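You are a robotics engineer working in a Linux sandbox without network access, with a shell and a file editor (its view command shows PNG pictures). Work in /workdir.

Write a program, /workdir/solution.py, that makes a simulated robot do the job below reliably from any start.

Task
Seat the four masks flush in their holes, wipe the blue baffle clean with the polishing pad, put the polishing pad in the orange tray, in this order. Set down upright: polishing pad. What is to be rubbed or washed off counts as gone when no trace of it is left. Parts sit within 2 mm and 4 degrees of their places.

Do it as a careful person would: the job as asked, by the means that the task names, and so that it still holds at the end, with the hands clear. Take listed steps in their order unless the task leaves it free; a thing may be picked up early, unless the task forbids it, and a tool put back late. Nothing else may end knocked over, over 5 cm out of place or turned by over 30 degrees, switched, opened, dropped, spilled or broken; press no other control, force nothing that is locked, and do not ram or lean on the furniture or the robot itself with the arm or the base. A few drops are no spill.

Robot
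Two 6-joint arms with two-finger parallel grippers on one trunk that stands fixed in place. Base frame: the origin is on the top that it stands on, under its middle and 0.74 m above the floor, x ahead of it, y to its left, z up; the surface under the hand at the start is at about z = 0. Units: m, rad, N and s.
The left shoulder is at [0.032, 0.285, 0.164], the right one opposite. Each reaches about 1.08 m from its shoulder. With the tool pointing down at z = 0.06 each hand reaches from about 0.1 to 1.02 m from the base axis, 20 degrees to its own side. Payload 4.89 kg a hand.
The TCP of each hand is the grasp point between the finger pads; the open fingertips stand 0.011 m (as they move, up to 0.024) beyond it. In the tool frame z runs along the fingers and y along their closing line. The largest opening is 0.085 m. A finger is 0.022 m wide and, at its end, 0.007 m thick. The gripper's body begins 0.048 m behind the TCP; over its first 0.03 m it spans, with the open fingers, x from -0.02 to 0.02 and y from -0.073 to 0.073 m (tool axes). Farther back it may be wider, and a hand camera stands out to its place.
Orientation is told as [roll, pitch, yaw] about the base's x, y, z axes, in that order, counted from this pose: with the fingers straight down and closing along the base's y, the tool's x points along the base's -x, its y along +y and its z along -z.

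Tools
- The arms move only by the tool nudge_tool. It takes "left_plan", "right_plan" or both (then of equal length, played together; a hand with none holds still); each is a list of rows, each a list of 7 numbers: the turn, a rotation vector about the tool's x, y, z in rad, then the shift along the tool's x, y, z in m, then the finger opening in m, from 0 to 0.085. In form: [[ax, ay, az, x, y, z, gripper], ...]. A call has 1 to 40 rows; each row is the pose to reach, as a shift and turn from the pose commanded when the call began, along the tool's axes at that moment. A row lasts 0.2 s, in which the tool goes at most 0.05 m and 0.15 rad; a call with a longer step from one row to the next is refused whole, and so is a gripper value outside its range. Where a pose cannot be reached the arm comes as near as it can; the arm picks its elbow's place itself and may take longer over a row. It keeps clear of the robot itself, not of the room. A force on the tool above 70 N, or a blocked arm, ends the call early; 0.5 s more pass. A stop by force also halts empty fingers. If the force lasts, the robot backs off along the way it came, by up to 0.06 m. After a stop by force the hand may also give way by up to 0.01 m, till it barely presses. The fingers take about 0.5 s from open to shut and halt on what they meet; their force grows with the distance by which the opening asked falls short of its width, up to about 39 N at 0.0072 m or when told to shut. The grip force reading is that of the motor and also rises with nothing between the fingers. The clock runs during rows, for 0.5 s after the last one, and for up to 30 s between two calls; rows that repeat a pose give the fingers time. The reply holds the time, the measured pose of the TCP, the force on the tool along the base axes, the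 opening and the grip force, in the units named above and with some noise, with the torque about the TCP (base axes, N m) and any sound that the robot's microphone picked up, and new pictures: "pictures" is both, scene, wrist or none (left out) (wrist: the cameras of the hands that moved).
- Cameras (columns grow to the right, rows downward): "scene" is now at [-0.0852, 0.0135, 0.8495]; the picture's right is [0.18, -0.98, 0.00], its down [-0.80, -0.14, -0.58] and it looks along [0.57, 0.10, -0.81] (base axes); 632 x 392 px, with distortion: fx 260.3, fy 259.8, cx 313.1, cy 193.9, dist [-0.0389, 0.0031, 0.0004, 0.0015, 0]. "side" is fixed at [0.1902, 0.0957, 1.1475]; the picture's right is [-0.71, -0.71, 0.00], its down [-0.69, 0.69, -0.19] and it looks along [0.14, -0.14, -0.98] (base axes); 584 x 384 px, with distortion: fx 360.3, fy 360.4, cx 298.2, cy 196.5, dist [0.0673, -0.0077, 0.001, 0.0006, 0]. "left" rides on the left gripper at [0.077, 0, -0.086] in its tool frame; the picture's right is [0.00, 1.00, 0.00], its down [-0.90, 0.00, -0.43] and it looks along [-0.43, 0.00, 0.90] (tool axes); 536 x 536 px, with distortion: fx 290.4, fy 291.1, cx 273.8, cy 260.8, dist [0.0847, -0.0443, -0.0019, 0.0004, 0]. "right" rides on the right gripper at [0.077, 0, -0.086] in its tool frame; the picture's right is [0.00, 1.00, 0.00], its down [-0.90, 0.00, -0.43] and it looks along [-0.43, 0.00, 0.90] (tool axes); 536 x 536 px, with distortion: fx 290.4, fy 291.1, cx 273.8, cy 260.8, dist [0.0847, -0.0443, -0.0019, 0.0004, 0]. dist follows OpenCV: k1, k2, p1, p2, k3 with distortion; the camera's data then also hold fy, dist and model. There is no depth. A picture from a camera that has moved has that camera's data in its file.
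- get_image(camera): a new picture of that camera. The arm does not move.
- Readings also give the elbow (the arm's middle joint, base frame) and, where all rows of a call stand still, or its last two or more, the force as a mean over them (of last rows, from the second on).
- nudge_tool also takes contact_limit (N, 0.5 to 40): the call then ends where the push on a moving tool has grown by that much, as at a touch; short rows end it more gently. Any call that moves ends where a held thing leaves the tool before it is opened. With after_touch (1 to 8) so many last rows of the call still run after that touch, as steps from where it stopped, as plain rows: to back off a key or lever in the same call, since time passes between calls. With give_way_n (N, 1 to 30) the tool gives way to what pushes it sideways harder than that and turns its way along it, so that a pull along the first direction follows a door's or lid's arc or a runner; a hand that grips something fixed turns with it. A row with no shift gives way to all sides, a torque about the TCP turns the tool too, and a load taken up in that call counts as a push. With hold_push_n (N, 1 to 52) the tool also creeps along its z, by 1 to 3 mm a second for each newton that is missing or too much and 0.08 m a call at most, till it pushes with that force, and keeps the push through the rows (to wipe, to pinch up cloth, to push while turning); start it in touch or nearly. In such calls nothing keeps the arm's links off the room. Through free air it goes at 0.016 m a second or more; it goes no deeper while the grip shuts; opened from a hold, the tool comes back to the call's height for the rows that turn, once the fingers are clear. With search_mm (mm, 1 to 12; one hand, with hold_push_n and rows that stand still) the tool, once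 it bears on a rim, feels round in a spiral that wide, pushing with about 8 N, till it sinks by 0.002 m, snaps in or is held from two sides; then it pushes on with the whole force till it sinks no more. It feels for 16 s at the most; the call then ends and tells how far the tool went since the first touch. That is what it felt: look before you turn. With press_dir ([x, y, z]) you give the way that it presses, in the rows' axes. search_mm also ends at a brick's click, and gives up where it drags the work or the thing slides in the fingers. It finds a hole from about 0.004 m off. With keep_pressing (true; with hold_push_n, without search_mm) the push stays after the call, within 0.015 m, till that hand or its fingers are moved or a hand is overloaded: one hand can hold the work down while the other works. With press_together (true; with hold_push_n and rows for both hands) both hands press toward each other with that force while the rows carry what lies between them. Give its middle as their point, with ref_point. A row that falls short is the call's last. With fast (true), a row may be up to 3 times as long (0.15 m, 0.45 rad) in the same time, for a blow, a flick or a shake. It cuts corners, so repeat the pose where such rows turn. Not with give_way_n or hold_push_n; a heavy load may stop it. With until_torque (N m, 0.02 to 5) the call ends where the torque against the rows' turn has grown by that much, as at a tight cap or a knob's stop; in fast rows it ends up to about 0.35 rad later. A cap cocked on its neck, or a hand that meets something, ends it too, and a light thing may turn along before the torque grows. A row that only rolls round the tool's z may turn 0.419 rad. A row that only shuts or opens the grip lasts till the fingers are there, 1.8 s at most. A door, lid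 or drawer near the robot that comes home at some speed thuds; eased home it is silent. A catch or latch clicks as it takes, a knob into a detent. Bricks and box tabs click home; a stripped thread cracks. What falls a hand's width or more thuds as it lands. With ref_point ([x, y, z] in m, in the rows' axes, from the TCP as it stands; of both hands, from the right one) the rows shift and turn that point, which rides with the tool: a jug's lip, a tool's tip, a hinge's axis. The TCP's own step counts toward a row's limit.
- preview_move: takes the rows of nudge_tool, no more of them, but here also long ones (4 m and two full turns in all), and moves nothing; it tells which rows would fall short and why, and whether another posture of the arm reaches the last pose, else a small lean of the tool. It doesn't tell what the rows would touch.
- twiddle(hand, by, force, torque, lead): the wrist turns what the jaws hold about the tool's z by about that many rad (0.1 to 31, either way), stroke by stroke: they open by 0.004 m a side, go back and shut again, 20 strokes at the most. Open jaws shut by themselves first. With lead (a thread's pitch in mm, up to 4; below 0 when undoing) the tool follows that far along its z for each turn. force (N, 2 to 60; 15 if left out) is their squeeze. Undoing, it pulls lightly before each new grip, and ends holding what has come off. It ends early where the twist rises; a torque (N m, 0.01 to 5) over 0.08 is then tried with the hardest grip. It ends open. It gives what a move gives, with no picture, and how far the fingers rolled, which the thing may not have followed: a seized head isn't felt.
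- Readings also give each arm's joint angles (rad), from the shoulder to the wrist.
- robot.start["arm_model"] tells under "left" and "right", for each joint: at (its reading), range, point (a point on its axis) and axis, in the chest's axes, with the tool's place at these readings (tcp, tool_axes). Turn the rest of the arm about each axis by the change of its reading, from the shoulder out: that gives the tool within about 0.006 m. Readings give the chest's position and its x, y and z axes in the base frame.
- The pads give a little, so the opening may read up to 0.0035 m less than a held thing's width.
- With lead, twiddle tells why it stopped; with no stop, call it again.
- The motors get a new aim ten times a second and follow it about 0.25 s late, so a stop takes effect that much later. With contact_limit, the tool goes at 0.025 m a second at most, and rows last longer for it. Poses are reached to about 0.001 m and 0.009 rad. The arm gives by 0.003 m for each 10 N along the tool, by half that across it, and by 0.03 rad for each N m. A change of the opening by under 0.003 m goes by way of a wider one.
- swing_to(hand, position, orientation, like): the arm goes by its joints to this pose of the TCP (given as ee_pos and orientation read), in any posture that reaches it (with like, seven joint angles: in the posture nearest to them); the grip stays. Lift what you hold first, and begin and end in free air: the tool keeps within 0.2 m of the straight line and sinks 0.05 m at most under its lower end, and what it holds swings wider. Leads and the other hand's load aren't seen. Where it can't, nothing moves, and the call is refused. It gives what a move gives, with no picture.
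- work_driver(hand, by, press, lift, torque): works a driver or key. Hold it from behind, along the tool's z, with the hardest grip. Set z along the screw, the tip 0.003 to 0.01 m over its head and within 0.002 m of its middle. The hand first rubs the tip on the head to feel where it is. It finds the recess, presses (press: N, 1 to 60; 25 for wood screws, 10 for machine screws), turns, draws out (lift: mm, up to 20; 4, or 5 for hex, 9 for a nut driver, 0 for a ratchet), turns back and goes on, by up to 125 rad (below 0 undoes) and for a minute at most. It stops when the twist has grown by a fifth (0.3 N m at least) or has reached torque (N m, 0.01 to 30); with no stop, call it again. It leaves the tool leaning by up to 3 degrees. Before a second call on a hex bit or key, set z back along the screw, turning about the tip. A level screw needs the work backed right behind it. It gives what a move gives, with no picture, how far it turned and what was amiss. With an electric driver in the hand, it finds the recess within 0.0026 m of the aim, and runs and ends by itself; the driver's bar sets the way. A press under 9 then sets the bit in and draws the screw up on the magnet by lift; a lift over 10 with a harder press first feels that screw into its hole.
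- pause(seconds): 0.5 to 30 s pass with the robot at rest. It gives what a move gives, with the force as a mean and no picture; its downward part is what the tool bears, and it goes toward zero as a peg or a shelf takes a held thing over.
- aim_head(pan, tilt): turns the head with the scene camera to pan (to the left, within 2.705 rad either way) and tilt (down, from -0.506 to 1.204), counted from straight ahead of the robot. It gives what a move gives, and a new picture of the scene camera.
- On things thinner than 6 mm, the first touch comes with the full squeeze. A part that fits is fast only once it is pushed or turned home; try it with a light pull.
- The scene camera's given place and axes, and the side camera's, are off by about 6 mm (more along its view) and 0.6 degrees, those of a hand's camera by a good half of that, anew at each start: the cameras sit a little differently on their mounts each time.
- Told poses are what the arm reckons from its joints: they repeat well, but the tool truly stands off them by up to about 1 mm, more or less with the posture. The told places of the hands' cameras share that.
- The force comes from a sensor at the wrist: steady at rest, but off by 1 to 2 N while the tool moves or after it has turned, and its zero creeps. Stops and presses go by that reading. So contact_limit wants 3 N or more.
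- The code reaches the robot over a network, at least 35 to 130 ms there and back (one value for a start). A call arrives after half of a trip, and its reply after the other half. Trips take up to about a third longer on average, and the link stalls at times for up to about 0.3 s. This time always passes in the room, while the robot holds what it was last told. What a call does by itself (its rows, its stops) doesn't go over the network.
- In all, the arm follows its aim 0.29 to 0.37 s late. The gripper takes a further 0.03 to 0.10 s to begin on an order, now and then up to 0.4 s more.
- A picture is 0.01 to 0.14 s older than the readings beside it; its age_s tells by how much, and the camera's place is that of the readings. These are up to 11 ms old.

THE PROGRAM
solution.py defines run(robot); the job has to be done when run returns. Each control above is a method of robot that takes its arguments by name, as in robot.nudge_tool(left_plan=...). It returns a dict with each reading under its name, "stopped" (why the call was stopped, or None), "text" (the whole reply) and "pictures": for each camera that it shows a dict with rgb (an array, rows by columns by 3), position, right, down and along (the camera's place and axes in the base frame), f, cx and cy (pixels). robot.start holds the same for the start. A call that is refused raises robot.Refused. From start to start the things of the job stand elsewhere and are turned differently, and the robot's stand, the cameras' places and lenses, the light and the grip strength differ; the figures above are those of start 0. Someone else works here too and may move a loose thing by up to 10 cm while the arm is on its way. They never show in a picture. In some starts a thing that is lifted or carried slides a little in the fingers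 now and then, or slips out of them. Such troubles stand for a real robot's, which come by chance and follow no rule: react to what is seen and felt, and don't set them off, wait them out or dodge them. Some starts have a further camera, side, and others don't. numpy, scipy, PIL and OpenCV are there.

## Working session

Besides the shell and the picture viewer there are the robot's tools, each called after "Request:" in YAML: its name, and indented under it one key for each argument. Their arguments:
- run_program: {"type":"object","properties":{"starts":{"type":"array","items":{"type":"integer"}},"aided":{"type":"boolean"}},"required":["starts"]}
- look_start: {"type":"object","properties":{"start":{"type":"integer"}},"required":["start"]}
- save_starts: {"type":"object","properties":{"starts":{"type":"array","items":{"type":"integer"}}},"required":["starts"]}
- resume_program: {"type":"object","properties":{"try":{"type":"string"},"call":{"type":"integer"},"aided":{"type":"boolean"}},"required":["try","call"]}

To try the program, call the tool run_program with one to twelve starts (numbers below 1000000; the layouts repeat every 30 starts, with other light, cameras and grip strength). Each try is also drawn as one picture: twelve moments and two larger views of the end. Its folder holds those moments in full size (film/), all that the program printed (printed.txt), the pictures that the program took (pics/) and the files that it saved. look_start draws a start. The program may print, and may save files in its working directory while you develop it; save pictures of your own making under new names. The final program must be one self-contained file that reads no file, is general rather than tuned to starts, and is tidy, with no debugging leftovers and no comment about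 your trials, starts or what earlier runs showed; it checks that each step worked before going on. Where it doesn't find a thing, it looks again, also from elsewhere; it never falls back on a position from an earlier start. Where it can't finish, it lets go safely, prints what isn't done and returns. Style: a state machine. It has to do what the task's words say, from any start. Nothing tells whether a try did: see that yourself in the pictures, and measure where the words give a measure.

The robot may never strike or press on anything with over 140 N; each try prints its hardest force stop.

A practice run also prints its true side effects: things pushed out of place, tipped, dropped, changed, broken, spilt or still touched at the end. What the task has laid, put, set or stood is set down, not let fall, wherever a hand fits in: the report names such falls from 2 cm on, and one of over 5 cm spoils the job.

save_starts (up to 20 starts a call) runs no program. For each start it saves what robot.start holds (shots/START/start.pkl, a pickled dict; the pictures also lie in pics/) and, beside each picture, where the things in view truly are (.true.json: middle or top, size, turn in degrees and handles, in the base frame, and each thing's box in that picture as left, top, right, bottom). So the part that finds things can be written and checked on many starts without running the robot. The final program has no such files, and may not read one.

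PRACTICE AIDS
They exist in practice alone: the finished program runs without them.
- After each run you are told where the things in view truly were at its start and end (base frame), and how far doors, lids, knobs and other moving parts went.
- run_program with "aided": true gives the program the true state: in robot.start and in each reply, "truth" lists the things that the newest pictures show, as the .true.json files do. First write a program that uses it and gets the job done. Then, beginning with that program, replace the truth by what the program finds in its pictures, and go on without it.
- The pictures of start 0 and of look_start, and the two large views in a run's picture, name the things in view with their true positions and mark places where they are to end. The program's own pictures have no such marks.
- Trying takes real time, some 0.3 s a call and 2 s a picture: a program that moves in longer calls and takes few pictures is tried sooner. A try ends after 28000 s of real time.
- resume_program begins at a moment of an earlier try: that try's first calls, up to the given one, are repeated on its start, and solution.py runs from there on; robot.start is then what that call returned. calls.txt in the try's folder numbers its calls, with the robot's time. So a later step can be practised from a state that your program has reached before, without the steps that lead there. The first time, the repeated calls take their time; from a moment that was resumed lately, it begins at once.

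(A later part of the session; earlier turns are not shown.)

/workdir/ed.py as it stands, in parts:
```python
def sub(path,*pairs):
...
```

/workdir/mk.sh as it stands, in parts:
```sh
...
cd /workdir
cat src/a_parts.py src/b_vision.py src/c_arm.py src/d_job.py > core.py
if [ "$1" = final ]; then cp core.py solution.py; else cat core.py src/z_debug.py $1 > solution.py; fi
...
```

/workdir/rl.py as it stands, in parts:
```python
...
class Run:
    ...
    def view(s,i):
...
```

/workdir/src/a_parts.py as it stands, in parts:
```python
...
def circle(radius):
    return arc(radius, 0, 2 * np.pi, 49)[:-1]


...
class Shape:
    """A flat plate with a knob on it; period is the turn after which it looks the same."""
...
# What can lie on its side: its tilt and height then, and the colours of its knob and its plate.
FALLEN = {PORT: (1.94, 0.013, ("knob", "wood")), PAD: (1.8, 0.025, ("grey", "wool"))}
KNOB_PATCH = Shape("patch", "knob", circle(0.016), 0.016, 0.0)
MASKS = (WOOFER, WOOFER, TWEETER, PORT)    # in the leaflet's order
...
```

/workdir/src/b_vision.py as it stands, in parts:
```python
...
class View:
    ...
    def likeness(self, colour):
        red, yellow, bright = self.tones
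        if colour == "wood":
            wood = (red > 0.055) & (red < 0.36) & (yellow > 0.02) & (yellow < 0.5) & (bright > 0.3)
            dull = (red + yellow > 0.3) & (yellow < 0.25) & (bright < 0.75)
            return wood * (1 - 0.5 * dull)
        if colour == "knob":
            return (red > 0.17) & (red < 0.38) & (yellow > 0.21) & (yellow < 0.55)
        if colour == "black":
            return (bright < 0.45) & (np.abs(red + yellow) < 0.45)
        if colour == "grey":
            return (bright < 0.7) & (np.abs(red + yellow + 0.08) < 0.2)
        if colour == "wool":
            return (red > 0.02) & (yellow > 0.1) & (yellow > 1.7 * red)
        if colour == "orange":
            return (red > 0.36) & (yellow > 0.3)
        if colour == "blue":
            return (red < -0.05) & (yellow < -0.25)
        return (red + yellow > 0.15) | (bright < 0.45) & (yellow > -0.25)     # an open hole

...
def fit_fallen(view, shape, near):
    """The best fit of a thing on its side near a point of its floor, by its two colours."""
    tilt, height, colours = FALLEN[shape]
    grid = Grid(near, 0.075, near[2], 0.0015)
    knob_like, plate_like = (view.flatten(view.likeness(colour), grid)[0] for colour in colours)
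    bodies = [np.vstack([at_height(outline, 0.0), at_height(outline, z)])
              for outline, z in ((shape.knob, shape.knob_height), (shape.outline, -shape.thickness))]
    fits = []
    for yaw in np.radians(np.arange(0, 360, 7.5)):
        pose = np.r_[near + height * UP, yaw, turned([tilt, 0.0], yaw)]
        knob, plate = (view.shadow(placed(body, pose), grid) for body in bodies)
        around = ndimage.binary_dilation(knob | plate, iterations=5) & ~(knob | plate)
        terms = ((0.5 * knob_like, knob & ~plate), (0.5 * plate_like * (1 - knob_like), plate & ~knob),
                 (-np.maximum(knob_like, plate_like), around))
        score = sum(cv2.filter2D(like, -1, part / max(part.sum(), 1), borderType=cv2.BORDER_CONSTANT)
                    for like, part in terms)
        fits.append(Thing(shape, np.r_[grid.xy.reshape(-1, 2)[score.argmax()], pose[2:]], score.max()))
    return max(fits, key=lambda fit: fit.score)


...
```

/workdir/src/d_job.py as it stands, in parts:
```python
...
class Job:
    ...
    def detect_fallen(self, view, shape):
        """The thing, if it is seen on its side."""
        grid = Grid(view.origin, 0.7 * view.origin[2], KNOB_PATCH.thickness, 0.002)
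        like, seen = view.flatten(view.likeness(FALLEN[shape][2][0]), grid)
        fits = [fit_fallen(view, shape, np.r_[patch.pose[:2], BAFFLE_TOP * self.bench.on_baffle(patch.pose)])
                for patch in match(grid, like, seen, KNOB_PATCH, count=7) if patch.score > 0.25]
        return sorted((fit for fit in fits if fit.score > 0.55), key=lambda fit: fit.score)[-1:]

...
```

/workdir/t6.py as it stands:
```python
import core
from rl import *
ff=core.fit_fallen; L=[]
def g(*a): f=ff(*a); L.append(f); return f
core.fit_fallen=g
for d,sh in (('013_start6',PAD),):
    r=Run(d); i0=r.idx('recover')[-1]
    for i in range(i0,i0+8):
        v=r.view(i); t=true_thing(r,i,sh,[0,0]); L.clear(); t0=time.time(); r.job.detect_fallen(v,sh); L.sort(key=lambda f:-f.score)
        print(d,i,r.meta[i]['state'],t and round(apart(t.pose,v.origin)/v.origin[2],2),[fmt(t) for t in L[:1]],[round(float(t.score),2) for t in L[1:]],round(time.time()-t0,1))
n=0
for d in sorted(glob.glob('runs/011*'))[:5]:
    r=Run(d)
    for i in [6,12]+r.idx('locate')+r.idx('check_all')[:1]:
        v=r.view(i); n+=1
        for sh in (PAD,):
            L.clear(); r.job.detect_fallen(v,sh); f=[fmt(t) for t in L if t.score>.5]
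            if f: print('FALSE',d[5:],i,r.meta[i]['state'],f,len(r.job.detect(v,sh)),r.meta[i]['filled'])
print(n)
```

View /workdir/v/a.png

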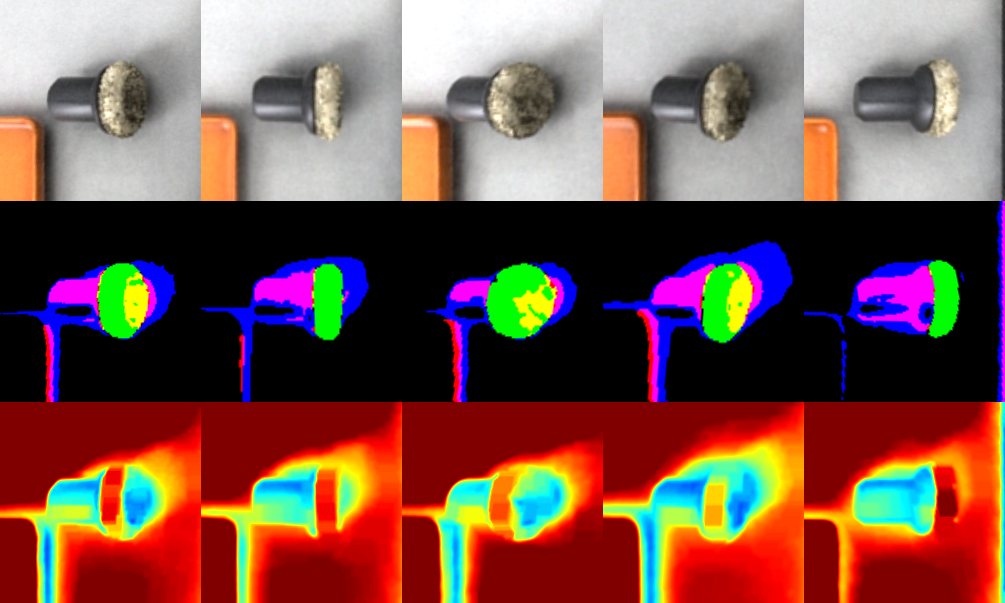

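```bash
cd /workdir && python3 - <<'EOF'
from ed import sub
sub('src/a_parts.py','("grey", "wool")','("handle", "wool")','("knob", "wood")','("knob", "plate")',
'KNOB_PATCH = Shape("patch", "knob", circle(0.016), 0.016, 0.0)','PATCH = Shape("fallen thing", "", circle(0.024), 0.018, 0.0)')
sub('src/b_vision.py',('''        if colour == "grey":''','''        if colour == "wool":'''),
'''        if colour == "plate":
            return self.likeness("wood") * ~self.likeness("knob")
        if colour == "handle":
            return (bright < 0.55) & (np.abs(red + yellow + 0.1) < 0.22)
''',
('''        terms = ((0.5''','''        score = sum(cv2'''),
'''        terms = ((0.4 * knob_like, knob & ~plate), (0.6 * plate_like, plate & ~knob),
                 (-0.4 * knob_like - plate_like, around))
''')
sub('src/d_job.py','KNOB_PATCH.thickness','PATCH.thickness','KNOB_PATCH, count=7) if patch.score > 0.25','PATCH, count=5) if patch.score > 0.3',
'view.likeness(FALLEN[shape][2][0])','np.maximum(*map(view.likeness, FALLEN[shape][2]))')
EOF
./mk.sh; sed -i "s/(('013_start6',PAD),)/(('013_start6',PAD),('013_start7',PORT))/; s/for sh in (PAD,)/for sh in (PAD,PORT)/" t6.py; python3 t6.py | cut -c1-200
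```

```text
013_start6 75 recover 0.26 ['polis [ 296.1 -261.    25. ] [  0.  103.1   0. ] s0.69'] [] 0.3
013_start6 76 survey 0.83 ['polis [393.7 -40.4  25. ] [ 90.    0.  103.1] s0.27'] [0.26, 0.26] 0.8
013_start6 77 locate 0.16 ['polis [ 295.3 -261.4   25. ] [  0.  103.1   0. ] s0.73'] [0.31] 0.5
013_start6 78 locate 0.34 ['polis [ 296.9 -260.3   25. ] [  0.  103.1   0. ] s0.78'] [0.32, 0.28, 0.26, 0.21] 1.3
013_start6 79 locate 0.54 ['polis [ 294.3 -261.2   25. ] [352.5 102.3 -13.5] s0.64'] [] 0.3
013_start6 80 locate 0.36 ['polis [ 295.1 -260.7   25. ] [345.   99.6 -26.7] s0.62'] [0.32, 0.31, 0.29, 0.27] 1.3
013_start6 81 locate 0.47 ['polis [ 295.4 -258.5   25. ] [  0.  103.1   0. ] s0.68'] [0.38, 0.33, 0.29, 0.28] 1.4
013_start6 82 locate 0.63 ['polis [ 354.  -547.5   25. ] [345.   99.6 -26.7] s0.33'] [0.32, 0.32, 0.32, 0.26] 1.4
013_start7 76 recover 0.07 ['port  [ 251.3 -215.1   13. ] [337.5 102.7 -42.5] s0.73'] [] 0.3
013_start7 77 survey 0.7 ['port  [ 251.1 -214.6   13. ] [337.5 102.7 -42.5] s0.62'] [0.46, 0.25, 0.2] 1.0
013_start7 78 locate 0.2 ['port  [ 251.  -215.1   13. ] [337.5 102.7 -42.5] s0.72'] [0.25, 0.19] 0.8
013_start7 79 locate 0.51 ['port  [ 250.  -215.4   13. ] [337.5 102.7 -42.5] s0.56'] [0.45, 0.34, 0.3, 0.2] 1.3
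013_start7 80 locate 0.4 ['port  [ 249.8 -213.6   13. ] [337.5 102.7 -42.5] s0.70'] [0.42, 0.35] 0.8
013_start7 81 locate 0.03 ['port  [ 250.2 -214.7   13. ] [337.5 102.7 -42.5] s0.75'] [] 0.3
013_start7 82 locate 0.2 ['port  [ 249.4 -214.6   13. ] [337.5 102.7 -42.5] s0.73'] [0.26, 0.19] 0.8
013_start7 83 locate 0.04 ['port  [ 250.3 -214.4   13. ] [337.5 102.7 -42.5] s0.76'] [0.31, 0.19] 0.7
FALSE 011_start1 35 locate ['polis [ 356.9 -240.1   25. ] [ 97.5 -13.5 102.3] s0.53'] 1 [0, 1]
FALSE 011_start1 35 locate ['port  [ 234.9 -365.6   13. ] [352.5 110.2 -14.5] s0.53'] 1 [0, 1]
FALSE 011_start15 28 locate ['polis [ 401.7 -252.8   25. ] [ 90.    0.  103.1] s0.51'] 1 [0, 1]
FALSE 011_start15 28 locate ['port  [ 224.2 -344.3   13. ] [  0.  111.2   0. ] s0.52'] 1 [0, 1]
FALSE 011_start15 42 locate ['port  [ 338.7 -146.7   36. ] [ 202.5 -102.7  -42.5] s0.56'] 0 [0, 1, 2, 3]
FALSE 011_start18 29 locate ['polis [ 406.9 -252.2   25. ] [ 90.    0.  103.1] s0.54'] 1 [0, 1]
FALSE 011_start19 29 locate ['polis [ 402.6 -265.7   25. ] [ 82.5  13.5 102.3] s0.53'] 1 [1, 0]
FALSE 011_start19 46 locate ['port  [ 353.7 -133.9   36. ] [ 255.   -28.8 -107.4] s0.53'] 0 [1, 0, 2, 3]
43
```

```bash
cd /workdir && wc -l src/*.py && cat mk.sh && cat src/a_parts.py
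```

```text
  177 src/a_parts.py
  420 src/b_vision.py
  313 src/c_arm.py
  703 src/d_job.py
   25 src/x_drop.py
   17 src/x_misplace.py
   80 src/z_debug.py
 1735 total
#!/bin/bash
cd /workdir
cat src/a_parts.py src/b_vision.py src/c_arm.py src/d_job.py > core.py
if [ "$1" = final ]; then cp core.py solution.py; else cat core.py src/z_debug.py $1 > solution.py; fi
python3 -c "import solution"
"""Seat four masks in the baffle, wipe the baffle with the pad, put the pad in the tray.

Everything is found with the hand cameras, whose mounts are first calibrated on the
rims of the baffle's holes. The job is run by the state machine in class Job.

A hand pose is [x, y, z, yaw, lean]: the grip point near the fingertips, the turn about
the vertical, and the lean about the fingers' closing line. A thing's pose is
[x, y, z, yaw, tilt about x, tilt about y], taken at the middle of its plate's top face.
"""
import itertools
from collections import Counter
from dataclasses import dataclass
from enum import Enum, auto
from functools import cached_property, partial

import cv2
import numpy as np
from scipy import ndimage
from scipy.linalg import block_diag
from scipy.optimize import least_squares
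from scipy.spatial.distance import cdist
from scipy.spatial.transform import Rotation

UP = np.array([0.0, 0.0, 1.0])

# The robot (m, rad).
UPPER_ARM, FOREARM, WRIST_SIDE, WRIST_LINK, WRIST_TO_TCP = 0.425, 0.392, 0.134, 0.1, 0.242
WIDE_OPEN, EMPTY = 0.085, 0.006            # openings of the fingers
GRIP_AHEAD = 0.012                         # from the TCP to the grip point
TIP_AHEAD = 0.012                          # from the grip point to the nearly shut tips
FINGER_HALF = 0.011
CAMERA_AT = np.array([0.077, 0.0, -0.086])
GAZE = 0.15                                # lean at which the free part of the view is plumb
OWN_BODY_GAP = 0.036                       # the arm refuses to come nearer to itself

# The bench that the arms have to stay within (m).
BENCH_AHEAD, BENCH_ASIDE = 0.70, 0.62
TALL = 0.28                                # what may stand behind the baffle
SAFE_HEIGHT = 0.33

# Forces (N).
TOUCH, SEAT_PUSH, WIPE_PUSH = 5.0, 12.0, 8.0
GIVE = 0.0003                              # m that the arm gives for each N


class Trouble(Exception):
    """A step did not go as it should."""


# ---------------------------------------------------------------- shapes

def arc(radius, start, end, corners):
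    angles = np.linspace(start, end, corners)
    return radius * np.c_[np.cos(angles), np.sin(angles)]


def doubled(half):
    return np.vstack([half, -half])


def circle(radius):
    return arc(radius, 0, 2 * np.pi, 49)[:-1]


def rectangle(half_x, half_y):
    return doubled(np.array([[half_x, -half_y], [half_x, half_y]]))


def turned(points, yaw):
    c, s = np.cos(yaw), np.sin(yaw)
    return np.asarray(points) @ np.array([[c, s], [-s, c]])


def wrapped(angle, period):
    return (angle + period / 2) % period - period / 2 if period else 0.0


def apart(a, b):
    return float(np.hypot(a[0] - b[0], a[1] - b[1]))


def at_height(points, z):
    return np.c_[points, np.full(len(points), z)]


def sampled(outline, count):
    """Evenly spaced points on a polygon, and its outward normals there."""
    sides = np.roll(outline, -1, axis=0) - outline
    lengths = np.linalg.norm(sides, axis=1)
    ends = np.cumsum(lengths)
    along = (np.arange(count) + 0.5) * ends[-1] / count
    side = np.searchsorted(ends, along)
    way = sides[side] / lengths[side, None]
    points = outline[side] + way * (along - ends[side] + lengths[side])[:, None]
    return at_height(points, 0.0), at_height(np.c_[way[:, 1], -way[:, 0]], 0.0)


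def thing_axes(pose):
    tilt = cv2.Rodrigues(np.array([pose[4], pose[5], 0.0]))[0]
    return tilt @ cv2.Rodrigues(pose[3] * UP)[0]


def placed(points, pose):
    return points @ thing_axes(pose).T + pose[:3]


@dataclass(eq=False)
class Shape:
    """A flat plate with a knob on it; period is the turn after which it looks the same."""
    name: str
    colour: str
    outline: np.ndarray
    thickness: float
    period: float
    knob: np.ndarray = None
    knob_height: float = 0.0

    @property
    def radius(self):
        return np.linalg.norm(self.outline, axis=1).max()

    @property
    def has_bar(self):
        return len(self.knob) == 4


WOOFER = Shape("woofer mask", "wood", circle(0.058), 0.0065, 0.0, circle(0.009), 0.022)
TWEETER = Shape("tweeter mask", "wood", doubled(arc(0.0361, -1.011, 1.011, 7)), 0.0065, np.pi,
                circle(0.009), 0.022)
PORT = Shape("port mask", "wood", doubled(arc(0.0138, -np.pi / 2, np.pi / 2, 7) + [0.0228, 0]),
             0.0065, np.pi, rectangle(0.016, 0.0063), 0.022)
PAD = Shape("polishing pad", "black", circle(0.0238), 0.0164, 0.0, circle(0.016), 0.0426)
PAD_RINGS = np.array([[0.0238, 0.0], [0.016, 0.034], [0.0128, 0.0426]])    # radius, height
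TRAY = Shape("orange tray", "orange", rectangle(0.055, 0.055), 0.018, np.pi / 2)
# What can lie on its side: its tilt and height then, and the colours of its knob and its plate.
FALLEN = {PORT: (1.94, 0.013, ("knob", "plate")), PAD: (1.8, 0.025, ("handle", "wool"))}
PATCH = Shape("fallen thing", "", circle(0.024), 0.018, 0.0)
MASKS = (WOOFER, WOOFER, TWEETER, PORT)    # in the leaflet's order
BAFFLE_SIZE = np.array([0.215, 0.42])
BAFFLE_TOP = 0.023                         # nominal; measured before it is relied on
HOLE_PLAY = 0.0014                         # from a mask's outline to the rim of its hole
TRAY_FLOOR = 0.004


@dataclass(eq=False)
class Thing:
    shape: Shape
    pose: np.ndarray
    score: float = 1.0

    @property
    def tilt(self):
        return float(np.hypot(*self.pose[4:]))

    @property
    def fallen(self):
        return self.tilt > 1.2

    def rim(self, count, margin=0.0):
        """Points on its outline, widened by the margin, and the outward normals there."""
        points, normals = sampled(self.shape.outline, count)
        return placed(points + margin * normals, self.pose), normals @ thing_axes(self.pose).T

    def blocks(self):
        """Rounded upright boxes round it: x, y, yaw, half x, half y, rounding, top."""
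        x, y, z, yaw = self.pose[:4]
        parts = [(self.shape.outline, z + self.shape.radius * np.sin(self.tilt))]
        if self.shape.knob is not None:
            parts.append((self.shape.knob, z + self.shape.knob_height + 0.004))
        found = []
        for outline, top in parts:
            half = outline.max(axis=0)
            rounding = 0.0 if len(outline) == 4 else half.min()
            found.append([x, y, yaw, *(half - rounding), rounding, top])
        return found
```

```bash
cd /workdir && cat src/b_vision.py
```

```text
# ---------------------------------------------------------------- seeing

# How far the six numbers of a thing's pose may be off before a fit.
FLAT = np.array([0.01, 0.01, 0.0005, 0.3, 0.003, 0.003])
ASKEW = np.array([0.01, 0.01, 0.006, 0.3, 0.15, 0.15])
STEADY = np.array([0.002, 0.0006, 0.0002, 0.1, 0.003, 0.003])
SLID = np.array([0.005, 0.0006, 0.004, 0.2, 0.005, 0.12])


class Grid:
    """A level sheet of sample points; rows run along its own x, columns along its own y."""

    def __init__(self, middle, half, z, step, yaw=0.0):
        self.step, self.z = step, z
        ticks = [np.arange(-h, h + step / 2, step) for h in np.broadcast_to(half, 2)]
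        self.local = np.stack(np.meshgrid(*ticks, indexing="ij"), axis=-1)
        self.xy = turned(self.local, yaw) + np.asarray(middle)[:2]
        self.points = np.dstack([self.xy, np.full(self.xy.shape[:2], z)])

    def covered_by(self, thing, margin):
        local = turned(self.xy - thing.pose[:2], -thing.pose[3])
        points, normals = sampled(thing.shape.outline, 32)
        return (local @ normals[:, :2].T - (points * normals).sum(axis=1)).max(axis=2) < margin


class Camera:
    """What has been learnt of a hand camera: its mount's error and the bench's colour in it."""

    def __init__(self):
        self.mount = np.zeros(6)
        self.white = None

    def balanced(self, rgb):
        rgb = rgb.astype(np.float32) + 1
        if self.white is None:
            pixels = cv2.GaussianBlur(rgb, (0, 0), 2)[:len(rgb) * 5 // 9].reshape(-1, 3)
            light = pixels[pixels.min(axis=1) >= np.percentile(pixels.min(axis=1), 45)]
            level = light.mean(axis=1, keepdims=True)
            self.white = np.median(light / level, axis=0) * np.median(level)
        return rgb / self.white


class View:
    """One picture of a hand camera, with its geometry and its colours."""

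    def __init__(self, picture, camera, blinds):
        self.camera = camera
        self.rgb = camera.balanced(picture["rgb"])
        self.told_origin = np.array(picture["position"], float)
        self.told_axes = Rotation.from_matrix(
            np.c_[picture["right"], picture["down"], picture["along"]]).as_matrix()
        self.focal = np.array([picture["f"], picture.get("fy", picture["f"])])
        self.centre = np.array([picture["cx"], picture["cy"]])
        self.dist = picture.get("dist", np.zeros(5))
        self.free = np.zeros(self.rgb.shape[:2], np.uint8)
        self.free[2:-2, 2:-2] = 1
        for points in blinds:
            self.hide(points)

    @property
    def origin(self):
        return self.told_origin + self.told_axes @ self.camera.mount[:3]

    def project(self, points):
        axes = self.told_axes @ cv2.Rodrigues(self.camera.mount[3:])[0]
        local = (points - self.origin) @ axes
        depth = np.maximum(local[..., 2], 1e-3)
        x, y = local[..., 0] / depth, local[..., 1] / depth
        k1, k2, p1, p2, k3 = self.dist
        inside = x * x + y * y < 2.0
        r2 = np.minimum(x * x + y * y, 2.0)
        gain = 1 + r2 * (k1 + r2 * (k2 + r2 * k3))
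        u = x * gain + inside * (2 * p1 * x * y + p2 * (r2 + 2 * x * x))
        v = y * gain + inside * (2 * p2 * x * y + p1 * (r2 + 2 * y * y))
        return np.stack([u, v], axis=-1) * self.focal + self.centre

    def hull(self, points):
        return cv2.convexHull(np.clip(self.project(points), -9000, 9000).round().astype(np.int32))

    def hide(self, points):
        """Marks what lies behind a convex body as not seen."""
        cv2.fillConvexPoly(self.free, self.hull(points), 0)

    @staticmethod
    def pick(image, pixels):
        pixels = np.clip(pixels, -9000, 9000).astype(np.float32)
        return cv2.remap(image.astype(np.float32), pixels[..., 0], pixels[..., 1], cv2.INTER_LINEAR)

    def at(self, image, points):
        return self.pick(image, self.project(points)[None])[0]

    def sees(self, points):
        return self.at(self.free, points) > 0.99

    def flatten(self, image, grid):
        """The image as it lies on the grid, and where the grid is seen."""
        pixels = self.project(grid.points)
        return self.pick(image, pixels), self.pick(self.free, pixels) > 0.99

    def shadow(self, points, grid):
        """The part of the grid that is in line with a convex body."""
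        image = cv2.fillConvexPoly(np.zeros_like(self.free), self.hull(points), 1)
        return self.pick(image, self.project(grid.points)) > 0.5

    @cached_property
    def tones(self):
        """Redness, yellowness and brightness, all against the bench."""
        soft = cv2.GaussianBlur(self.rgb, (0, 0), 1.0)
        red, green, blue = np.moveaxis(np.log(soft), 2, 0)
        return red - green, green - blue, soft.max(axis=2)

    def likeness(self, colour):
        red, yellow, bright = self.tones
        if colour == "wood":
            wood = (red > 0.055) & (red < 0.36) & (yellow > 0.02) & (yellow < 0.5) & (bright > 0.3)
            dull = (red + yellow > 0.3) & (yellow < 0.25) & (bright < 0.75)
            return wood * (1 - 0.5 * dull)
        if colour == "knob":
            return (red > 0.17) & (red < 0.38) & (yellow > 0.21) & (yellow < 0.55)
        if colour == "black":
            return (bright < 0.45) & (np.abs(red + yellow) < 0.45)
        if colour == "plate":
            return self.likeness("wood") * ~self.likeness("knob")
        if colour == "handle":
            return (bright < 0.55) & (np.abs(red + yellow + 0.1) < 0.22)
        if colour == "wool":
            return (red > 0.02) & (yellow > 0.1) & (yellow > 1.7 * red)
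        if colour == "orange":
            return (red > 0.36) & (yellow > 0.3)
        if colour == "blue":
            return (red < -0.05) & (yellow < -0.25)
        return (red + yellow > 0.15) | (bright < 0.45) & (yellow > -0.25)     # an open hole

    @cached_property
    def signals(self):
        """For each kind of edge an image that steps up, going outward, and the least step."""
        red, _, blue = np.moveaxis(self.rgb, 2, 0)
        return {"rim": (blue - red, 0.04),
                "wood": (np.dstack([1.7 * self.rgb.mean(axis=2), 2 * (red - blue)]), 0.025),
                "knob": (np.minimum(-self.tones[0] - self.tones[1], 0.0), 0.025),
                "black": (np.minimum(self.rgb.max(axis=2), 0.7), 0.04)}

    def edges(self, kind, points, normals, reach):
        """The innermost clear edge within reach (px) of each point: seen, found, pixel, normal."""
        image, least = self.signals[kind]
        pixels = self.project(points)
        along = self.project(points + 1e-4 * np.cross(UP, normals)) - pixels
        across = np.c_[-along[:, 1], along[:, 0]] / (np.linalg.norm(along, axis=1)[:, None] + 1e-12)
        offsets = np.arange(-reach - 2, reach + 2.01, 0.25)
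        scan = pixels[:, None] + offsets[None, :, None] * across[:, None]
        aside = np.c_[across[:, 1], -across[:, 0]][:, None]
        profile = np.atleast_3d(sum(self.pick(image, scan + k * aside) for k in (-1, 0, 1)) / 3)
        slope = 4 * ndimage.gaussian_filter1d(profile, 3, axis=1, order=1)
        slope = np.linalg.norm(slope, axis=2) if slope.shape[2] > 1 else slope[..., 0]
        free = ndimage.minimum_filter1d(self.pick(self.free, scan), 13, axis=1) > 0.99
        peak = (slope >= np.roll(slope, 1, axis=1)) & (slope > np.roll(slope, -1, axis=1)) & free
        peak &= np.abs(offsets) <= reach
        peak &= slope > np.maximum(least, 0.45 * (slope * peak).max(axis=1, keepdims=True))
        first, rows = peak.argmax(axis=1), np.arange(len(points))
        before, at, after = (slope[rows, first + k] for k in (-1, 0, 1))
        fine = np.clip(0.5 * (before - after) / (before - 2 * at + after - 1e-9), -1, 1)
        seen = free[:, len(offsets) // 2]
        where = pixels + (offsets[first] + 0.25 * fine)[:, None] * across
        return seen, seen & peak.any(axis=1), where, across


def match(grid, like, seen, shape, yaws=None, least_seen=0.6, count=1):
    """The best places for a shape: its colour inside the outline, and none round it."""
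    if yaws is None:
        yaws = np.arange(0, shape.period, np.pi / 20) if shape.period else [0.0]
    reach = int((shape.radius + 0.012) / grid.step)
    seen = seen.astype(np.float32)
    best, best_yaw = np.full(like.shape, -1.0), np.zeros(like.shape)
    for yaw in yaws:
        inside = np.zeros((2 * reach + 1,) * 2, np.uint8)
        corners = (turned(shape.outline, yaw)[:, ::-1] / grid.step + reach) * 16
        cv2.fillConvexPoly(inside, corners.round().astype(np.int32), 1, shift=4)
        away = ndimage.distance_transform_edt(inside == 0) * grid.step
        score, enough = 0.0, True
        for sign, part in ((1, inside), (-1, (away > 0.0015) & (away < 0.009))):
            kernel = (part / part.sum()).astype(np.float32)
            share = cv2.filter2D(seen, -1, kernel, borderType=cv2.BORDER_CONSTANT)
            total = cv2.filter2D(like * seen, -1, kernel, borderType=cv2.BORDER_CONSTANT)
            score = score + sign * total / np.maximum(share, 1e-3)
            enough = enough & (share > least_seen)
        better = enough & (score > best)
        best[better], best_yaw[better] = score[better], yaw
    found = []
    for _ in range(count):
        at = np.unravel_index(cv2.GaussianBlur(best, (0, 0), 0.7).argmax(), best.shape)
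        found.append(Thing(shape, np.r_[grid.points[at], best_yaw[at], 0, 0], best[at]))
        best[np.linalg.norm(grid.xy - grid.xy[at], axis=2) < 1.5 * shape.radius] = -1
    return found


def pad_contours(eye):
    """The parts of the pad's rings that stand out against what is behind it."""
    radii, heights = PAD_RINGS.T
    scales = eye[2] / (eye[2] - heights)
    middles = eye[:2] * (1 - scales[:, None])
    found = []
    for radius, height, scale, middle in zip(radii, heights, scales, middles):
        ways = circle(1.0)
        ways = ways[(cdist(middle + scale * radius * ways, middles) - scales * radii).min(axis=1) > -1e-5]
        found.append((at_height(radius * ways, height), at_height(ways, 0.0)))
    points, normals = map(np.vstack, zip(*found))
    return [("black", points, normals, np.ones(len(points)))]


def contours(shape, pose, eye, swell=0.0):
    """The edges of a thing as seen from eye: kind, points, normals and weights, in its axes."""
    eye = (eye - pose[:3]) @ thing_axes(pose)
    if shape is PAD:
        return pad_contours(eye)
    knob, knob_normals = sampled(shape.knob, 40)
    far = ((eye - knob) * knob_normals).sum(axis=1) < 0
    knob += np.where(far[:, None], (shape.knob_height - 0.0028) * UP, -0.0004 * knob_normals)
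    rim, rim_normals = sampled(shape.outline, 96)
    rim += swell * rim_normals
    cast = eye + (knob - eye) * (eye[2] / (eye[2] - knob[:, 2:]))
    hull = cv2.convexHull(cast[:, :2].astype(np.float32) * 1000)
    clear = np.array([cv2.pointPolygonTest(hull, point[:2] * 1000, True) < -2 for point in rim])
    wall = ((eye - rim) * rim_normals).sum(axis=1) / eye[2] * shape.thickness
    return [("wood", rim[clear], rim_normals[clear], np.where(wall > 0.0005, 0.4, 1.0)[clear]),
            ("knob", knob, knob_normals, np.full(len(knob), 0.6))]


def fit_edges(model, guess, views, slack, reaches, heading=0.0):
    """The pose at which a model lies on the pictures' edges, and the share of it that does.

    slack is how far the guess may be off, in axes turned by heading.
    """
    pose, score = guess, 0.0
    turn = turned(np.eye(2), heading)
    prior = block_diag(turn, np.eye(2), turn) / slack[:, None]
    for reach in reaches:
        marks, weights, visible = [], [], 0
        for view in views:
            for kind, points, normals, weight in model(pose, view.origin):
                seen, found, where, across = view.edges(
                    kind, placed(points, pose), normals @ thing_axes(pose).T, reach)
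                marks.append((view, points[found], where[found], across[found]))
                weights = np.r_[weights, weight[found]]
                visible += weight[seen].sum()

        def misses(trial):
            return np.concatenate([((view.project(placed(points, trial)) - where) * across).sum(axis=1)
                                   for view, points, where, across in marks])

        miss, change = misses(pose), np.zeros(6)
        slopes = np.stack([misses(pose + step) - miss for step in 1e-5 * np.eye(6)], axis=1) / 1e-5
        for _ in range(12):
            trust = weights / np.hypot(1, (miss + slopes @ change) * weights * 5 / reach)
            change = -np.linalg.lstsq(np.vstack([slopes * trust[:, None], prior]),
                                      np.r_[miss * trust, prior @ (pose - guess)], rcond=None)[0]
        pose = pose + change
        score = np.exp(-misses(pose) ** 2 / 1.5) @ weights / max(visible, 15)
    return pose, score


def refine(thing, views, slack, reaches=(6, 4, 2.5), heading=0.0):
    model = partial(contours, thing.shape)
    return Thing(thing.shape, *fit_edges(model, thing.pose, views, slack, reaches, heading))


def best_fit(thing, views, plain, odd, starts, heading=0.0):
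    """Fits a thing as it is expected to be, unless a looser fit from a start is clearly better."""
    def merit(fit):
        off = fit.pose - thing.pose
        return fit.score - 0.03 - min(10 * abs(off[2]) + 0.8 * np.hypot(*off[4:]), 0.15)

    expected = refine(thing, views, plain, heading=heading)
    if expected.score > 0.85:
        return expected
    other = max((refine(Thing(thing.shape, thing.pose + start), views, odd, (10, 6, 4, 2.5), heading)
                 for start in starts), key=merit)
    return other if merit(other) > expected.score else expected


def fit_lying(thing, views):
    """A thing lies flat on its floor, or else leans on something."""
    starts = [np.r_[0, 0, 0, 0, tilt] for tilt in ((0, 0), (0.35, 0), (-0.35, 0), (0, 0.35), (0, -0.35))]
    return best_fit(thing, views, FLAT, ASKEW, starts)


def fit_held(thing, view, heading):
    """A thing sits in the fingers as it did, or else has slid and pitched between them."""
    starts = [np.r_[-drop * UP, 0, 0, 0] for drop in np.arange(0, 0.7 * thing.shape.knob_height, 0.006)]
    return best_fit(thing, [view], STEADY, SLID, starts, heading)


def fit_seated(hole, views):
    """A mask in its hole, where the thin gap round it may blur its edge outward."""
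    fits = [fit_edges(partial(contours, hole.shape, swell=swell), hole.pose, views, ASKEW, (6, 4, 2.5))
            for swell in (0.0, 0.00025, 0.0005, 0.00075)]
    return Thing(hole.shape, *max(fits, key=lambda fit: fit[1]))


def has_knob(view, thing):
    """Whether the knob's colour shows where the top of the knob should be."""
    top = placed(at_height(0.6 * sampled(thing.shape.knob, 24)[0][:, :2], thing.shape.knob_height),
                 thing.pose)
    colour = "black" if thing.shape is PAD else "knob"
    return view.at(view.likeness(colour), top).mean() > 0.35


def fit_fallen(view, shape, near):
    """The best fit of a thing on its side near a point of its floor, by its two colours."""
    tilt, height, colours = FALLEN[shape]
    grid = Grid(near, 0.075, near[2], 0.0015)
    knob_like, plate_like = (view.flatten(view.likeness(colour), grid)[0] for colour in colours)
    bodies = [np.vstack([at_height(outline, 0.0), at_height(outline, z)])
              for outline, z in ((shape.knob, shape.knob_height), (shape.outline, -shape.thickness))]
    fits = []
    for yaw in np.radians(np.arange(0, 360, 7.5)):
        pose = np.r_[near + height * UP, yaw, turned([tilt, 0.0], yaw)]
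        knob, plate = (view.shadow(placed(body, pose), grid) for body in bodies)
        around = ndimage.binary_dilation(knob | plate, iterations=5) & ~(knob | plate)
        terms = ((0.4 * knob_like, knob & ~plate), (0.6 * plate_like, plate & ~knob),
                 (-0.4 * knob_like - plate_like, around))
        score = sum(cv2.filter2D(like, -1, part / max(part.sum(), 1), borderType=cv2.BORDER_CONSTANT)
                    for like, part in terms)
        fits.append(Thing(shape, np.r_[grid.xy.reshape(-1, 2)[score.argmax()], pose[2:]], score.max()))
    return max(fits, key=lambda fit: fit.score)


def find_baffle(view):
    """The largest blue patch as x, y and yaw, and whether it has the baffle's size."""
    grid = Grid(view.origin, 0.5, BAFFLE_TOP, 0.002)
    like, seen = view.flatten(view.likeness("blue"), grid)
    labels, count = ndimage.label(ndimage.binary_opening((like > 0.5) & seen))
    if not count:
        return None, False
    patch = labels == np.bincount(labels.ravel())[1:].argmax() + 1
    middle, size, angle = cv2.minAreaRect(grid.xy[patch].astype(np.float32) * 1000)
    yaw = wrapped(np.radians(angle) + np.pi / 2 * (size[0] > size[1]), np.pi)
    whole = np.abs(np.sort(size) / 1000 - BAFFLE_SIZE).max() < 0.03
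    return np.r_[np.array(middle) / 1000, yaw], whole


def find_holes(view, baffle):
    """One hole for each mask, in the order of MASKS; None unless all are there."""
    grid = Grid(baffle, 0.26, BAFFLE_TOP, 0.0015)
    like, seen = view.flatten(view.likeness("hole"), grid)
    holes = [hole for shape, count in Counter(MASKS).items()
             for hole in match(grid, like, seen, shape, count=count)]
    return holes if min(hole.score for hole in holes) > 0.6 else None


def rims_of(holes, margin):
    return tuple(map(np.vstack, zip(*(hole.rim(int(1500 * hole.shape.radius), margin) for hole in holes))))


def calibrate(views, holes):
    """Fits the camera's mount and the holes' places to the rims in several views; also a score."""
    camera = views[0].camera
    start = np.r_[np.zeros(6), BAFFLE_TOP, HOLE_PLAY, np.ravel([h.pose[[0, 1, 3]] for h in holes])]
    slack = np.r_[[0.005] * 3, [0.008] * 3, 0.005, 0.0002, [0.02, 0.02, 0.2] * len(holes)]

    def moved(values):
        return [Thing(hole.shape, np.array([x, y, values[6], yaw, 0, 0]))
                for hole, (x, y, yaw) in zip(holes, values[8:].reshape(-1, 3))]

    def model(values):
        camera.mount = values[:6].copy()
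        return rims_of(moved(values), values[7])

    def misses(values):
        points = model(values)[0]
        return np.concatenate([((view.project(points) - where) * across).sum(axis=1)[found]
                               for view, (_, found, where, across) in zip(views, marks)])

    values = start.copy()
    for reach in (20, 10, 4, 2):
        points, normals = model(values)
        marks = [view.edges("rim", points, normals, reach) for view in views]
        values = least_squares(lambda v: np.r_[misses(v), (v - start) / slack], values,
                               loss="soft_l1", f_scale=reach / 5, x_scale=slack, max_nfev=30).x
    score = (np.abs(misses(values)) < 0.8).sum() / max(sum(mark[0].sum() for mark in marks), 1)
    return moved(values), score


def find_shift(view, holes, baffle):
    """The pose that takes the baffle from where it was measured to where it stands, and a score."""
    points, normals = rims_of(holes, HOLE_PLAY)
    rims = [("rim", points, normals, np.ones(len(points)))]
    guesses = [np.zeros(6)]
    now, whole = find_baffle(view)
    if whole:
        yaw = now[2] - baffle[2]
        guesses.append(np.r_[now[:2] - turned(baffle[:2], yaw), 0, yaw, 0, 0])
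    return max((fit_edges(lambda pose, eye: rims, guess, [view], FLAT, (12, 8, 4, 2))
                for guess in guesses), key=lambda fit: fit[1])


def is_open(view, hole):
    """Whether the hole's inside is dark against the lacquer round it."""
    outline = sampled(hole.shape.outline, 24)[0]
    middle = placed(np.vstack([share * outline for share in (0.15, 0.35, 0.55)]), hole.pose)
    inside, around = (view.at(view.tones[2], points) for points in (middle, hole.rim(32, 0.005)[0]))
    return np.percentile(inside, 80) < 0.55 * np.median(around)


def find_dirt(views, grid, holes):
    """Where the lacquer is pale from every side (a reflection moves), and where it was seen."""
    pale, looks = np.full(grid.xy.shape[:2], np.inf), np.zeros(grid.xy.shape[:2], int)
    for view in views:
        flat, seen = view.flatten(cv2.GaussianBlur(view.rgb, (0, 0), 0.8), grid)
        lacquer = seen & (view.flatten(view.likeness("blue"), grid)[0] > 0.5)
        if lacquer.any():
            red, _, blue = np.median(flat[lacquer], axis=0)
            pale = np.where(seen, np.minimum(pale, (flat[..., 0] - red) / blue), pale)
            looks += seen
    judged = looks >= 3
    for hole in holes:
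        judged &= ~grid.covered_by(hole, 0.005)
    labels = ndimage.label(judged & (pale > 0.14))[0]
    return (labels > 0) & (np.bincount(labels.ravel())[labels] * grid.step ** 2 > 12e-6), judged
```

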